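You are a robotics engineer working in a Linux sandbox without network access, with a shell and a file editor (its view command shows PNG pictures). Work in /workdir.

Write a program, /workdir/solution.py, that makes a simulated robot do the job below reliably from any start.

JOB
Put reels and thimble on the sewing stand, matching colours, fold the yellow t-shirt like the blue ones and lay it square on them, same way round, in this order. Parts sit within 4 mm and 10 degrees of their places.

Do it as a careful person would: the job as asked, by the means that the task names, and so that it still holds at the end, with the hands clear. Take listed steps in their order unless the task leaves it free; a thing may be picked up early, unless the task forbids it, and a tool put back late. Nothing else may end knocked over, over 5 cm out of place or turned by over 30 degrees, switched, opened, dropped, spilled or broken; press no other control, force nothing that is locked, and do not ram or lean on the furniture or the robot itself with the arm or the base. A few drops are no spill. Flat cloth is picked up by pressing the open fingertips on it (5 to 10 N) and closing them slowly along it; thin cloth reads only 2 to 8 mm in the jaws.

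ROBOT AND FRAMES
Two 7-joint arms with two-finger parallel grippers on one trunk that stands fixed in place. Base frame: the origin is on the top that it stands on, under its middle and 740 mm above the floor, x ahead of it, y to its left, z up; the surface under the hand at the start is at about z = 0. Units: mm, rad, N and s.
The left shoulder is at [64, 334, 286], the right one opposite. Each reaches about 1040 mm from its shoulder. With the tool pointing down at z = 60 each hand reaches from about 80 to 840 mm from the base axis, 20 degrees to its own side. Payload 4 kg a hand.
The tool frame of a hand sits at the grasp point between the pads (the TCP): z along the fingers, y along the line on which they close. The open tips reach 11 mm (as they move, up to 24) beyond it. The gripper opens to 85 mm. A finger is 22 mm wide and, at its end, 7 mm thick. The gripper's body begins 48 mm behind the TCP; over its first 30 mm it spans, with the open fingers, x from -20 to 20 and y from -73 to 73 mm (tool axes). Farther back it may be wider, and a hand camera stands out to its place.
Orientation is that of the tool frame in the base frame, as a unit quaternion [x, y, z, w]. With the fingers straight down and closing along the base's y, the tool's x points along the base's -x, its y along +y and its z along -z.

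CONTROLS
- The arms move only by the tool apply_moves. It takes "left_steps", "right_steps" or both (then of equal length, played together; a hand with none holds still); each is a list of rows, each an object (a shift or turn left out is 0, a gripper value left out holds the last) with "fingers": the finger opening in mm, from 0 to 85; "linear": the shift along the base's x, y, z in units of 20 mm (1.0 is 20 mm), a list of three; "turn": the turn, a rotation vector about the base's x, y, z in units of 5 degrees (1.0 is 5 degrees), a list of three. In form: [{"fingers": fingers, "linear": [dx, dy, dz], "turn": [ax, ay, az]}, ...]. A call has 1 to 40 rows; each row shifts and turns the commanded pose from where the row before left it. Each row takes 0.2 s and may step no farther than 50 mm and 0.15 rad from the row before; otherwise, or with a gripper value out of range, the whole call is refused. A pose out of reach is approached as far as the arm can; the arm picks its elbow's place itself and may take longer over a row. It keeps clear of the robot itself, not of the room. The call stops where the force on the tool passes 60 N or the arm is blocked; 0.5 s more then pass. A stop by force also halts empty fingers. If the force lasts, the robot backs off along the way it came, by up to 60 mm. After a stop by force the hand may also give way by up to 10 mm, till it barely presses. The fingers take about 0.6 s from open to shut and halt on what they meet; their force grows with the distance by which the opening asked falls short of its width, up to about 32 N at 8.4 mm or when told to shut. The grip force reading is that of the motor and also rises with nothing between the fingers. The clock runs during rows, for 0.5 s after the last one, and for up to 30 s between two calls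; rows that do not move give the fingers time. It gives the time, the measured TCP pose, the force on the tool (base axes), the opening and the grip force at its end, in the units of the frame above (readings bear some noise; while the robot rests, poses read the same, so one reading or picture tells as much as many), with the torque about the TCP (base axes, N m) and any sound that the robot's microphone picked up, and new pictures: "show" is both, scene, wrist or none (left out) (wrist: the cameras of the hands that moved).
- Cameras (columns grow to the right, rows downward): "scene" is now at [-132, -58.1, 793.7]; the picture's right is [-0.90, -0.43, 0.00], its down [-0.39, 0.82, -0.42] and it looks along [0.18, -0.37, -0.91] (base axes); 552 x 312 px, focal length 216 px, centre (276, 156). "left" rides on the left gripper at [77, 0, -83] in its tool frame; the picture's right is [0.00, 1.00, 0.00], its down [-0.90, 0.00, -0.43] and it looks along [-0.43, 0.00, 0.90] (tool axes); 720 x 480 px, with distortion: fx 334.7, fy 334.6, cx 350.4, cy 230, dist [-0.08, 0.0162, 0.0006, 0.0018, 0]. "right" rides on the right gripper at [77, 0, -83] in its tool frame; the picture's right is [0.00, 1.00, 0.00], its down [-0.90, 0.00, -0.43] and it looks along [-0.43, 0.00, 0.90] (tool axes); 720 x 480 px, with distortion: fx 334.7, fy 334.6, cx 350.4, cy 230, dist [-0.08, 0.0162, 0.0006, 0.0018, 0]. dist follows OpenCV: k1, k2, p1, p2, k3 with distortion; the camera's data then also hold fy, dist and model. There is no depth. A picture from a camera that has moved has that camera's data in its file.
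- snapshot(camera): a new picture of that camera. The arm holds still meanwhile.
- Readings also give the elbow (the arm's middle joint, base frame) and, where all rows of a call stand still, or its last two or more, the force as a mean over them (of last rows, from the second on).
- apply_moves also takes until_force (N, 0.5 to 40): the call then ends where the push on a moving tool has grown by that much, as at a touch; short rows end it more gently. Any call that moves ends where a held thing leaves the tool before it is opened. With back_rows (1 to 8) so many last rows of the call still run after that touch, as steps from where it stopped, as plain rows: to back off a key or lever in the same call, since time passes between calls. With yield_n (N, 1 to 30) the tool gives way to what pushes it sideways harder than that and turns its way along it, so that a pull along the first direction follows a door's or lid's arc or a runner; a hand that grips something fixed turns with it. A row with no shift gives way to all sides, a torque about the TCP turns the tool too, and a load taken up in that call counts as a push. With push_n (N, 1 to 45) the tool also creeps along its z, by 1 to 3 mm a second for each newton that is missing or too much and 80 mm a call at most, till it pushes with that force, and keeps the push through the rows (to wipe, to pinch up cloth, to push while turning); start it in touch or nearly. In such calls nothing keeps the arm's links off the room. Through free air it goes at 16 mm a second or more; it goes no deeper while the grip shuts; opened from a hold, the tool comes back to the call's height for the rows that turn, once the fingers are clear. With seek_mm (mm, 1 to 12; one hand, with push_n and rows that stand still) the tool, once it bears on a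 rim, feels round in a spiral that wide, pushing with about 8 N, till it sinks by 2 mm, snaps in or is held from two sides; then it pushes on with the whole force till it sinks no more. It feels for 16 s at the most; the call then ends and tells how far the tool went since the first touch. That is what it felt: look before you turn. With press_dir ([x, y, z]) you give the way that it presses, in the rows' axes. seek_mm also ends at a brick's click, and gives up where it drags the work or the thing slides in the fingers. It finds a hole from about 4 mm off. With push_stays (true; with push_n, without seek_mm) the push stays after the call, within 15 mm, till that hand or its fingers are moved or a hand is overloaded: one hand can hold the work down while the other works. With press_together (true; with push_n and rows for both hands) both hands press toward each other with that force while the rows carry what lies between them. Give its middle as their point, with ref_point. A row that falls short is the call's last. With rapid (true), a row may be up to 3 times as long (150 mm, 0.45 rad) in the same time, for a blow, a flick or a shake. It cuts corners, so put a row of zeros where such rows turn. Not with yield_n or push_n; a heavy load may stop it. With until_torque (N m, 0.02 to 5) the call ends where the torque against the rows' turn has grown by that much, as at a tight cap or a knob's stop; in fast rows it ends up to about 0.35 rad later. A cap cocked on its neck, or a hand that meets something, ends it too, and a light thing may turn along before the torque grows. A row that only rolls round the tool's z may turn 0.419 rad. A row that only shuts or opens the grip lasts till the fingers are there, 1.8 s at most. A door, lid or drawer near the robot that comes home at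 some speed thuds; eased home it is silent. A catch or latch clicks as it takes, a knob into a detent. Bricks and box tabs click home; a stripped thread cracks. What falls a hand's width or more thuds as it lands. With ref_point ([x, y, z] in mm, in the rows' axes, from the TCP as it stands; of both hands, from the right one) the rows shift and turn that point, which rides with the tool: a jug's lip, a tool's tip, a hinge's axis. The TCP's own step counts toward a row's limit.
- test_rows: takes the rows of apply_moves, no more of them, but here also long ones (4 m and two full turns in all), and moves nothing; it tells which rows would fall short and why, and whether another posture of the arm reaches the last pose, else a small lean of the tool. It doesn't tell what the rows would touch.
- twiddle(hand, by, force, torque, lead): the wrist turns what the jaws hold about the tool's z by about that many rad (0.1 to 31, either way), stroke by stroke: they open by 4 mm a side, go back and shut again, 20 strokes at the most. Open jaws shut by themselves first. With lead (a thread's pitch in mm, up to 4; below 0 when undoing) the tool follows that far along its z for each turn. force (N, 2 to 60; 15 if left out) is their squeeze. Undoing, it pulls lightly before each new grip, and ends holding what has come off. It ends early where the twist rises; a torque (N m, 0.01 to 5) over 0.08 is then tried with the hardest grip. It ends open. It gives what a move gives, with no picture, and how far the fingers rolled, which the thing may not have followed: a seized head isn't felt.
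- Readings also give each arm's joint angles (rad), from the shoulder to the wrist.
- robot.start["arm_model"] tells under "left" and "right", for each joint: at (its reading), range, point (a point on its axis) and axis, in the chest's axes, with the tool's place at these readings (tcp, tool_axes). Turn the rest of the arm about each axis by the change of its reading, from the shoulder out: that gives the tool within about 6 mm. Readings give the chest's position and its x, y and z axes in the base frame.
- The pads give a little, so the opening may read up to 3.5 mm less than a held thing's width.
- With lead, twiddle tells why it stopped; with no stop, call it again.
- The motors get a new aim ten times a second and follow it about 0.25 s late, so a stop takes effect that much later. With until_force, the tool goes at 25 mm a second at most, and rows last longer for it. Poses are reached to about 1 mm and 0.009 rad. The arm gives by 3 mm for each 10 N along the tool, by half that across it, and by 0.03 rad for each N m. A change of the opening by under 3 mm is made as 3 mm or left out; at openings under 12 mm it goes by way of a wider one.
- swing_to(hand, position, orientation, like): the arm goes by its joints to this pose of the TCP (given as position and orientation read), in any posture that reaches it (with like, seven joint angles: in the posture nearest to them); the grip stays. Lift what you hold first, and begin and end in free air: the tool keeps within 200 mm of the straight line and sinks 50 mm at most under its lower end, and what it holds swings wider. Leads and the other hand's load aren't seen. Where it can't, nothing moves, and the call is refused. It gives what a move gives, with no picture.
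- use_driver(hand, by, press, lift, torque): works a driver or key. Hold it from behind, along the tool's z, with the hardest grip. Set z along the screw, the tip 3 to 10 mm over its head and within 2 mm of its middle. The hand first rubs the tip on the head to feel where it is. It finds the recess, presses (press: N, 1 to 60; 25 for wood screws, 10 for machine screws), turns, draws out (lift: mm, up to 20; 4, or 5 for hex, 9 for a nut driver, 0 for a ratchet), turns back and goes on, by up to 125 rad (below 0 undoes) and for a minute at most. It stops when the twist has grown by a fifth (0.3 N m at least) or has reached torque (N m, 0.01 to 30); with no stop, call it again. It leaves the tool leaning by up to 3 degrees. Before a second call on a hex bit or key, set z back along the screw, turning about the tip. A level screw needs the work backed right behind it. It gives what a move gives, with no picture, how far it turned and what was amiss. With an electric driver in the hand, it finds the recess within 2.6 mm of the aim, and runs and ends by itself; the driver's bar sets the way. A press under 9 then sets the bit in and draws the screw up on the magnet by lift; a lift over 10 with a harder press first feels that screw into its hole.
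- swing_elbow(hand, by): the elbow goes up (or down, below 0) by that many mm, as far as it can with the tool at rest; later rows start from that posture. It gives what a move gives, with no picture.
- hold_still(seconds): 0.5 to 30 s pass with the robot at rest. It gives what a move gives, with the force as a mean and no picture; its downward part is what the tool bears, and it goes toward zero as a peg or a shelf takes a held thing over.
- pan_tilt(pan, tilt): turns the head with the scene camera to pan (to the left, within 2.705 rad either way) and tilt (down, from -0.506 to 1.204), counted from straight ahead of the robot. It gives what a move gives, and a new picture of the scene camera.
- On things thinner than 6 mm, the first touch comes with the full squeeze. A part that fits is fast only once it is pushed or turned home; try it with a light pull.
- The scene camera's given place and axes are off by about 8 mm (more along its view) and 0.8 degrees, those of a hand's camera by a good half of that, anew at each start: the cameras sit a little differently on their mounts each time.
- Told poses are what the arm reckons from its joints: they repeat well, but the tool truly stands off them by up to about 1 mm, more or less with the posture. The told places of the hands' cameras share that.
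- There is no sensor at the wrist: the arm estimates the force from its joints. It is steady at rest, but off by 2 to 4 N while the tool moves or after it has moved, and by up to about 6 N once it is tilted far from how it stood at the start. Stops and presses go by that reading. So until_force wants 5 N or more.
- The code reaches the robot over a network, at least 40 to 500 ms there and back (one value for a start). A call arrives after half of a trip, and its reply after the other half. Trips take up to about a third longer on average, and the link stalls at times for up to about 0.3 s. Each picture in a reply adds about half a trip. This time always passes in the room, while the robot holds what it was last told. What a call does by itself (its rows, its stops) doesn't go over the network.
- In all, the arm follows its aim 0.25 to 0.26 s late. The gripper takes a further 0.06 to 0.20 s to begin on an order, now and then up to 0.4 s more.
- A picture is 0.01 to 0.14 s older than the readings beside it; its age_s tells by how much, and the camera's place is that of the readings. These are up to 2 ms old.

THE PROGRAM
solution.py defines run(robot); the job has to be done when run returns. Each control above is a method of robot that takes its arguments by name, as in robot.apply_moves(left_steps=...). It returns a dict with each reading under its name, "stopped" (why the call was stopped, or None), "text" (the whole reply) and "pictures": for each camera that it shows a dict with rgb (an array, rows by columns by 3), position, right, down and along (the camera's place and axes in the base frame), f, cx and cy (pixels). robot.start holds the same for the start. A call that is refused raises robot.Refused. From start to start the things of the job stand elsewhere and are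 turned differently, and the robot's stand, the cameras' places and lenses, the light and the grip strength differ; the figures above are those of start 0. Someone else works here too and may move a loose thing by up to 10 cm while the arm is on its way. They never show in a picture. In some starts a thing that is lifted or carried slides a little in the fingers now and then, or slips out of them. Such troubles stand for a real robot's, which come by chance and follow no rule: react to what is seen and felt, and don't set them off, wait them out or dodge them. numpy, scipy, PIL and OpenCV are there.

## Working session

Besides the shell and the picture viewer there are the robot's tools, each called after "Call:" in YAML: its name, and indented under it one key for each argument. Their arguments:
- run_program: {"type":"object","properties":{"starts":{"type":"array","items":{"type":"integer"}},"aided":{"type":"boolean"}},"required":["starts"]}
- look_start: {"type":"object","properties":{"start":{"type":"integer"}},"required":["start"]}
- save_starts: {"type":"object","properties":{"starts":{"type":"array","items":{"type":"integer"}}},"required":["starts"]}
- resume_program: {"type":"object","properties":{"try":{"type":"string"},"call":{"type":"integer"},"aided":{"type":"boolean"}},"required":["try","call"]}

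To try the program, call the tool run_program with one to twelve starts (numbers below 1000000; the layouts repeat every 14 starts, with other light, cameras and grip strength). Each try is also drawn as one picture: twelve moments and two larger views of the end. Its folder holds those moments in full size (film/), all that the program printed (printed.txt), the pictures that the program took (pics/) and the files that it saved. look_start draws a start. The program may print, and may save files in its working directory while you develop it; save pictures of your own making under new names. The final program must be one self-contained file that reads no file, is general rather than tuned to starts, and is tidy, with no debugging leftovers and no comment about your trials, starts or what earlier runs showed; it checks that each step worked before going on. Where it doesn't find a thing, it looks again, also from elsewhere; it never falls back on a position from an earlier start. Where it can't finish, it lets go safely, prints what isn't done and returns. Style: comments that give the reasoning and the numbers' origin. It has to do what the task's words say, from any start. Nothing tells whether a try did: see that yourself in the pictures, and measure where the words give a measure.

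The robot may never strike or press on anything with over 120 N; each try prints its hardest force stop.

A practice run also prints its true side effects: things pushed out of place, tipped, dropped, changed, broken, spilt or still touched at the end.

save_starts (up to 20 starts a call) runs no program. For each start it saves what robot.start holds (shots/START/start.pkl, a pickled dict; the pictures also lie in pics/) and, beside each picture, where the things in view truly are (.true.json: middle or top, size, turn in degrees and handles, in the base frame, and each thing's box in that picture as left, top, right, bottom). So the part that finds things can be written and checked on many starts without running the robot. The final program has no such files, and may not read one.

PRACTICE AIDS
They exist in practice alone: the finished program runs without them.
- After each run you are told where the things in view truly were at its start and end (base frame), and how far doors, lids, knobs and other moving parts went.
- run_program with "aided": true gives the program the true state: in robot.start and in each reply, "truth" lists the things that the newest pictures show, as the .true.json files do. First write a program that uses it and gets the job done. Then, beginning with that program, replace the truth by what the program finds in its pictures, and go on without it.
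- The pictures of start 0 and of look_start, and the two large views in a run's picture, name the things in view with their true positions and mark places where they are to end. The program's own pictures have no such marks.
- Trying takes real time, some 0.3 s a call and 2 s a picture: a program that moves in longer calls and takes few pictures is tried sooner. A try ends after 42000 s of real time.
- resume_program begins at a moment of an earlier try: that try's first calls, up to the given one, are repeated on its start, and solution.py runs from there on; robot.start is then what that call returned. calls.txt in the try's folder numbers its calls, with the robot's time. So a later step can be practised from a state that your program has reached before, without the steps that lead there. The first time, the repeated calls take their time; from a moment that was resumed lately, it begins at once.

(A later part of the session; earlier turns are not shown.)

View /workdir/pics/m.png

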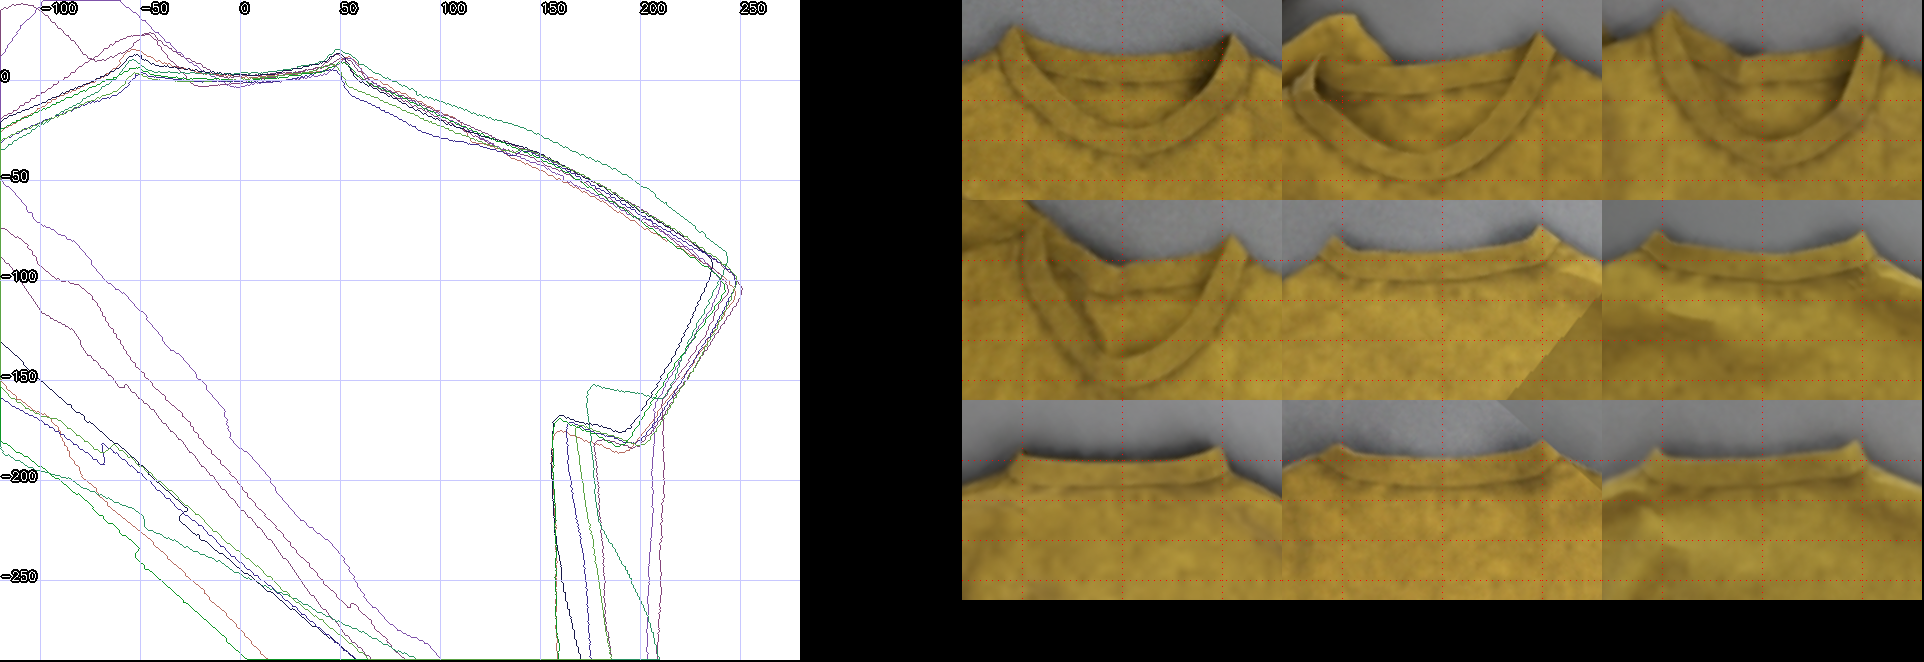

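```bash
cd /workdir; ls; ls src exp tools runs | head -120; wc -l src/* exp/e8.py; cat src/a_base.py src/b_motion.py
```

```text
__pycache__
exp
pics
runs
shots
solution.py
src
start0
tools
exp:
common.py
e1.py
e2.py
e3.py
e4.py
e5.py
e6.py
e7.py
e8.py
olddev.py

runs:
002_start1
003_start0
004_start9
005_start1
005_start12
005_start6
005_start9
006_start1
006_start12
006_start13
006_start2
006_start3
006_start4
006_start6
006_start9
007_start20
007_start6
007_start8
007_start9
008_start12
008_start20
008_start26
008_start34
008_start6
008_start9
009_start104
009_start118
009_start132
009_start146
009_start160
009_start20
009_start34
009_start48
009_start6
009_start62
009_start76
009_start90
010_start104
010_start118
010_start132
010_start146
010_start160
010_start20
010_start34
010_start48
010_start6
010_start62
010_start76
010_start90

src:
a_base.py
b_motion.py
c_camera.py
z_dev.py

tools:
dry.py
fake.py
lib.py
mk.sh
mont.py
ortho.py
   66 src/a_base.py
  291 src/b_motion.py
  200 src/c_camera.py
   47 src/z_dev.py
  149 exp/e8.py
  753 total
from collections import namedtuple
from copy import copy

import cv2
import numpy as np
from scipy import ndimage
from scipy.optimize import least_squares
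from scipy.spatial import cKDTree
from scipy.spatial.transform import Rotation as Rot

HANDS = ("left", "right")
OTHER = {"left": "right", "right": "left"}
SIDE = {"left": 1, "right": -1}
X, Y, UP = np.eye(3)


class Trouble(Exception):
    """A step did not work out; the caller looks again and starts it anew."""


# ---------------------------------------------------------------- geometry

def vec(*values):
    return np.array(values, float)


def norm(v):
    return np.linalg.norm(v, axis=-1)


def unit(v):
    v = np.asarray(v, float)
    return v / (norm(v)[..., None] + 1e-12)


def at(p, z=0.0):
    """The point over or under p at height z."""
    return vec(p[0], p[1], z)


def wrap(angle):
    return (angle + np.pi) % (2 * np.pi) - np.pi


def bearing(v):
    return np.arctan2(v[1], v[0])


def toward(angle):
    return vec(np.cos(angle), np.sin(angle), 0)


def turn(axis, angle):
    return Rot.from_rotvec(unit(axis) * angle).as_matrix()


def turn_between(first, second):
    """Rotation vector, in base axes, that takes one orientation to another."""
    return Rot.from_matrix(second @ first.T).as_rotvec()


def tool_axes(fingers, camera):
    """Orientation with the fingers along one direction and the camera to the side of another."""
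    z = unit(fingers)
    x = unit(camera - z * (z @ camera))
    return np.stack([x, np.cross(z, x), z], 1)


# ---------------------------------------------------------------- the arms

TIP = 24.0          # shut fingertips reach this far beyond the TCP (data sheet)
BITE = 17.0         # pinched cloth sits this far beyond the TCP, just inside the tips

# A waypoint: the point `reach` mm along the fingers goes to p.  R is the wished
# orientation; `firm` weighs it about the tool's x, y and z, so that a hand that
# is far out or close to its own base may lean where the step allows it.
Key = namedtuple("Key", "p R fingers firm reach", defaults=(None, None, (1, 1, 1), 0.0))
EXACT = (40, 40, 40)


def finger_reach(opening):
    """How far the tips stand beyond the TCP: they swing on an arc, from 24 mm shut to 11 mm open."""
    return TIP - 13.0 * (opening / 85.0) ** 2.5


class Arm:
    """Kinematics from robot.start["arm_model"], with balls for the arm's bulk."""

    # (link, height in the upright arm above the shoulder, radius), sized from pictures of the arm
    LINK_BALLS = ((1, 105, 50), (1, 210, 48), (2, 315, 48), (2, 421, 58),
                  (3, 525, 46), (3, 630, 42), (4, 735, 48), (5, 810, 42))
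    # (x, y, z in the tool frame, radius): flange, its sensor head, gripper body,
    # knuckles, hand camera and, last, the fingers
    TOOL_BALLS = ((0, 0, -165, 44), (55, 25, -165, 24), (55, -25, -165, 24), (-35, 0, -125, 30),
                  (0, 0, -100, 42), (0, 42, -62, 24), (0, -42, -62, 24), (82, 0, -93, 28),
                  (0, 0, -25, 24), (0, 0, 8, 15))

    def __init__(self, hand, model, chest):
        self.side = SIDE[hand]
        self.limits = np.array(model["range"], float)
        self.rest = np.array(model["at"], float)
        self.points = np.array(model["point"]) + chest
        self.cross = np.array([np.cross(np.eye(3), a) for a in unit(model["axis"])])
        self.tcp = np.array(model["tcp"]) + chest
        self.axes = Rot.from_matrix(np.array(model["tool_axes"]).T).as_matrix()
        self.shoulder = at(self.points[0], self.points[1, 2])
        R, t = (a[0] for a in self._links(np.zeros((1, 7))))
        self.link = np.array([b[0] for b in self.LINK_BALLS] + [6] * len(self.TOOL_BALLS))
        self.radius = np.array([b[-1] for b in self.LINK_BALLS + self.TOOL_BALLS], float)
        self.centres = np.array([R[k].T @ (self.shoulder + h * UP - t[k]) for k, h, _ in self.LINK_BALLS]
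                                + [self.tcp + self.axes @ b[:3] for b in self.TOOL_BALLS])

    def _links(self, Q):
        angle = (Q - self.rest)[:, :, None, None]
        R = np.eye(3) + np.sin(angle) * self.cross + (1 - np.cos(angle)) * (self.cross @ self.cross)
        t = self.points[..., None] - R @ self.points[..., None]
        for k in range(1, 7):
            t[:, k] = R[:, k - 1] @ t[:, k] + t[:, k - 1]
            R[:, k] = R[:, k - 1] @ R[:, k]
        return R, t[..., 0]

    def poses(self, Q):
        """TCP, tool axes and ball centres for each row of joint angles."""
        R, t = self._links(Q)
        balls = (R[:, self.link] @ self.centres[..., None])[..., 0] + t[:, self.link]
        return R[:, 6] @ self.tcp + t[:, 6], R[:, 6] @ self.axes, balls

    def pose(self, q):
        return tuple(a[0] for a in self.poses(q[None]))

    def elbow_up(self, tcp, R):
        """Closed-form posture with the elbow on top; it ignores the links' 12 mm offsets."""
        upper, fore, hand = (norm(a - b) for a, b in ((self.points[3], self.points[1]),
                                                      (self.points[5], self.points[3]),
                                                      (self.tcp, self.points[5])))
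        wrist = tcp - hand * R[:, 2] - self.shoulder
        bend = np.arccos(np.clip((wrist @ wrist - upper ** 2 - fore ** 2) / (2 * upper * fore), -0.8, 0.9))
        lift = (np.arctan2(norm(wrist[:2]), wrist[2])
                - np.arctan2(fore * np.sin(bend), upper + fore * np.cos(bend)))
        W = turn(Y, -lift - bend) @ turn(UP, -bearing(wrist)) @ R * (-1, -1, 1)
        q = vec(-self.side * bearing(wrist), lift, 0, bend, self.side * np.arctan2(W[1, 2], W[0, 2]),
                np.arccos(np.clip(W[2, 2], -1, 1)), self.side * np.arctan2(W[2, 1], -W[2, 0]))
        return np.clip(q, *self.limits.T)


class Room:
    """What the arms keep off: the top, upright cylinders on it, and walls."""

    def __init__(self, arms):
        # x, y, radius, height: the head's mast with its bracket, and the arms' feet
        self.fixed = [(0, 0, 35, 900), (35, 0, 45, 120)] + [(*a.shoulder[:2], 55, 340) for a in arms]
        self.things = {}
        self.low, self.high = vec(-2000, -2000), vec(2000, 2000)

    def gap(self, points):
        posts = np.array(self.fixed + [c for group in self.things.values() for c in group], float)
        out = norm(points[..., None, :2] - posts[:, :2]) - posts[:, 2]
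        over = points[..., None, 2] - posts[:, 3]
        gap = np.hypot(np.maximum(out, 0), np.maximum(over, 0)) + np.minimum(np.maximum(out, over), 0)
        walls = np.minimum(points[..., :2] - self.low, self.high - points[..., :2])
        return np.minimum(gap.min(-1), walls.min(-1))


class Body:
    """The robot's newest readings, and moves through waypoints for one hand or both."""

    CLEARANCE = 14.0
    # Kept from each joint's ends, because the robot places the elbow a little
    # differently from this model.  The upper arm stays off the vertical, the
    # elbow off the stretched arm, and the wrist bends one way only.
    SPARE = np.array([(0.3, 0.3), (2.42, 0.3), (0.5, 0.5), (0.35, 0.1), (0.3, 0.3), (2.4, 0.1), (0.2, 0.2)])

    def __init__(self, robot):
        self.robot = robot
        self.state = dict(robot.start)
        chest = vec(*self.state["chest position"])
        self.arm = {h: Arm(h, self.state["arm_model"][h], chest) for h in HANDS}
        self.room = Room(self.arm.values())

    def call(self, control, **arguments):
        reply = getattr(self.robot, control)(**arguments)
        self.state.update(reply)
        return reply

    def position(self, hand, reach=0.0):
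        return vec(*self.state[hand + "_position"]) + reach * self.axes(hand)[:, 2]

    def axes(self, hand):
        return Rot.from_quat(self.state[hand + "_orientation"]).as_matrix()

    def joints(self, hand):
        return vec(*self.state[hand + "_joint angles"])

    def opening(self, hand):
        return self.state[hand + "_grip_width"]

    def force(self, hand):
        return vec(*self.state[hand + "_ft_force"])

    def _strain(self, hand, Q, key, other):
        """Weighted misfits of the postures Q for a waypoint; `other` holds the other arm's balls."""
        arm = self.arm[hand]
        tcp, R, balls = arm.poses(Q)
        twist = Rot.from_matrix(key.R.T @ R).as_rotvec()
        low, high = arm.limits[:, 0] + self.SPARE[:, 0], arm.limits[:, 1] - self.SPARE[:, 1]
        gap = self.room.gap(balls)
        gap[:, :-2] = np.minimum(gap[:, :-2], balls[:, :-2, 2] + 6)
        gap[:, [0, -2, -1]] = np.inf  # the arm is joined to its foot, and the fingers are meant to touch
        tool = slice(len(arm.LINK_BALLS), None)
        own = norm(balls[:, tool, None] - balls[:, None, :3]) - arm.radius[:3]
        gap[:, tool] = np.minimum(gap[:, tool], own.min(-1))
        crowding = [np.maximum(self.CLEARANCE + arm.radius - gap, 0)]
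        if other is not None:
            apart = (norm(balls[:, :, None] - other) - arm.radius).min(-1)
            crowding.append(np.maximum(self.CLEARANCE + 10 + arm.radius - apart, 0))
        return np.hstack([0.5 * (tcp + key.reach * R[:, :, 2] - key.p), twist * key.firm,
                          30 * (np.maximum(Q - high, 0) + np.minimum(Q - low, 0)),
                          1.5 * Q[:, 2:3] * (0.25 + np.abs(np.sin(Q[:, 1:2]))), 0.12 * np.hstack(crowding)])

    def _settle(self, hand, q, key, other, rounds):
        """Damped Gauss-Newton steps on the strain; gives the posture and its cost."""
        probe = np.vstack([np.zeros(7), 1e-4 * np.eye(7)])
        shares = vec(0, 0.1, 0.3, 0.6, 1)[:, None]
        for _ in range(rounds):
            strain = self._strain(hand, q + probe, key, other)
            slope = (strain[1:] - strain[0]) / 1e-4
            step = -np.linalg.solve(slope @ slope.T + 0.02 * np.eye(7), slope @ strain[0])
            trials = q + shares * step * min(1, 0.4 / (np.abs(step).max() + 1e-9))
            # The position weighs so much that each trial is first pulled back onto it.
            tcp, R, _ = self.arm[hand].poses(trials)
            aim = strain[0, :3] + (trials - q) @ slope[:, :3]
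            trials += (aim - 0.5 * (tcp + key.reach * R[:, :, 2] - key.p)) @ np.linalg.pinv(slope[:, :3], 0.02)
            costs = (self._strain(hand, trials, key, other) ** 2).sum(1)
            q, cost = trials[costs.argmin()], costs.min()
            if costs[0] - cost < 1e-4:
                break
        return q, cost

    def posture(self, hand, key, near=None, other=None):
        """The best posture for a waypoint and its cost: about the square of the lean it needs, in rad."""
        seeds = [self.arm[hand].elbow_up(key.p - key.reach * key.R[:, 2], key.R)]
        if near is not None and np.abs(near - seeds[0]).max() > 0.7:
            seeds.append(near)
        found = [self._settle(hand, q, key, other, 20) for q in seeds]
        travel = [0 if near is None else 0.01 * norm(q - near) ** 2 for q, _ in found]
        return found[np.argmin([cost + way for (_, cost), way in zip(found, travel)])]

    def balls(self, hand, q=None):
        return self.arm[hand].pose(self.joints(hand) if q is None else q)[2]

    def _postures(self, starts, keys):
        """Postures of both arms at a waypoint for each hand that moves, and what they cost."""
        ends, costs = dict(starts), {}
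        for h in keys:
            ends[h] = self.posture(h, keys[h], starts[h])[0]
        for h in list(keys) * len(keys):
            ends[h], costs[h] = self._settle(h, ends[h], keys[h], self.balls(OTHER[h], ends[OTHER[h]]), 6)
        return ends, sum(costs.values())

    def effort(self, ways):
        """How awkward a plan is.  Beyond its first waypoint the wrist must not have to unwind."""
        postures, total = {h: self.joints(h) for h in HANDS}, 0.0
        for index, keys in enumerate(zip(*ways.values())):
            ends, cost = self._postures(postures, dict(zip(ways, keys)))
            travel = max(np.abs(ends[h] - postures[h]).max() for h in ways)
            total += cost + 0.01 * travel ** 2 + 50 * (index > 0 and travel > np.pi)
            total += 0.003 * sum(ends[h][6] ** 2 for h in ways)
            postures = ends
        return total

    def _leg(self, starts, keys, step):
        """Postures, row by row, on the straight way from the postures `starts` to a waypoint for each hand."""
        ends = self._postures(starts, keys)[0]
        ways, count = {}, 1
        for h, key in keys.items():
            tcp, R, _ = self.arm[h].pose(starts[h])
            p, spin = tcp + key.reach * R[:, 2], turn_between(R, self.arm[h].pose(ends[h])[1])
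            # The shortest turn may run the wrist into its stop; then the joints show the way.
            halfway = self.arm[h].pose((starts[h] + ends[h]) / 2)[1]
            by_joints = norm(turn_between(turn(spin, norm(spin) / 2) @ R, halfway)) > 0.5
            ways[h] = p, R, spin, by_joints
            angle = np.abs(ends[h] - starts[h]).max() if by_joints else norm(spin)
            count = int(max(count, np.ceil(norm(key.p - p) / step), np.ceil(angle / 0.13)))
        now, track = dict(starts), []
        for share in np.arange(1, count + 1) / count:
            for h, (p, R, spin, by_joints) in ways.items():
                wish = (self.arm[h].pose(starts[h] + share * (ends[h] - starts[h]))[1] if by_joints
                        else turn(spin, share * norm(spin)) @ R)
                key = keys[h]._replace(p=p + share * (keys[h].p - p), R=wish, firm=np.maximum(keys[h].firm, 3))
                now[h] = self._settle(h, now[h] + (ends[h] - starts[h]) / count, key,
                                      self.balls(OTHER[h], now[OTHER[h]]), 3)[0]
            track.append(dict(now))
        return track

    def rows(self, ways, step=45.0):
        """Rows for apply_moves that take each hand through its list of waypoints."""
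        postures = {h: self.joints(h) for h in HANDS}
        last = {h: (self.position(h), self.axes(h)) for h in ways}
        rows = {h: [] for h in ways}
        for keys in zip(*ways.values()):
            keys = {h: k if k.R is not None else k._replace(R=last[h][1]) for h, k in zip(ways, keys)}
            origin = {h: last[h][0] + k.reach * last[h][1][:, 2] for h, k in keys.items()}
            track = self._leg(postures, keys, step)
            for index, postures in enumerate(track):
                steps = {}
                for h, key in keys.items():
                    R = self.arm[h].pose(postures[h])[1]
                    if index == len(track) - 1 and norm(turn_between(R, key.R)) < 0.01:
                        R = key.R
                    tcp = origin[h] + (index + 1) / len(track) * (key.p - origin[h]) - key.reach * R[:, 2]
                    steps[h] = tcp - last[h][0], turn_between(last[h][1], R)
                    last[h] = tcp, R
                # A row may step 50 mm and 0.15 rad, in units of 20 mm and 5 degrees.
                parts = int(max(max(norm(s) / 49.5, norm(w) / 0.149) for s, w in steps.values())) + 1
                for h, (shift, spin) in steps.items():
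                    row = {"linear": (shift / parts / 20).tolist(), "turn": (np.degrees(spin) / parts / 5).tolist()}
                    if keys[h].fingers is not None:
                        row["fingers"] = float(keys[h].fingers)
                    rows[h] += [row] * parts
        return rows

    def play(self, rows, **options):
        """Runs rows, 40 to a call; a stop that was not asked for is a trouble."""
        for first in range(0, len(next(iter(rows.values()))), 40):
            reply = self.call("apply_moves", **{h + "_steps": r[first:first + 40] for h, r in rows.items()},
                              **options)
            if reply["stopped"]:
                if "until_force" not in options and "push_n" not in options:
                    raise Trouble(reply["stopped"])
                break
        return reply

    def raise_elbow(self, hand):
        """Rows let the elbow drift sideways, while the plans count on it being on top."""
        if abs(self.joints(hand)[2]) > 0.55:
            self.call("swing_elbow", hand=hand, by=150)

    def move(self, ways, step=45.0, **options):
        ways = {h: [way] if isinstance(way, Key) else way for h, way in ways.items()}
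        for h in ways:
            self.raise_elbow(h)
        reply = self.play(self.rows(ways, step), **options)
        for h, way in ways.items():
            if not options and norm(self.position(h, way[-1].reach) - way[-1].p) > 25:
                raise Trouble(f"the {h} hand did not get where it should")
        return reply

    def shift(self, shifts, step=45.0, fingers=None, **options):
        """A straight move of each hand by its own vector, without a turn."""
        count = int(max(norm(s) for s in shifts.values()) / step) + 1
        grip = {} if fingers is None else {"fingers": float(fingers)}
        return self.play({h: [{"linear": (s / count / 20).tolist(), **grip}] * count
                          for h, s in shifts.items()}, **options)

    def grip(self, hands, *openings):
        """Takes the fingers through the openings given, a row for each."""
        return self.play({h: [{"fingers": float(w)} for w in openings] for h in hands})
```

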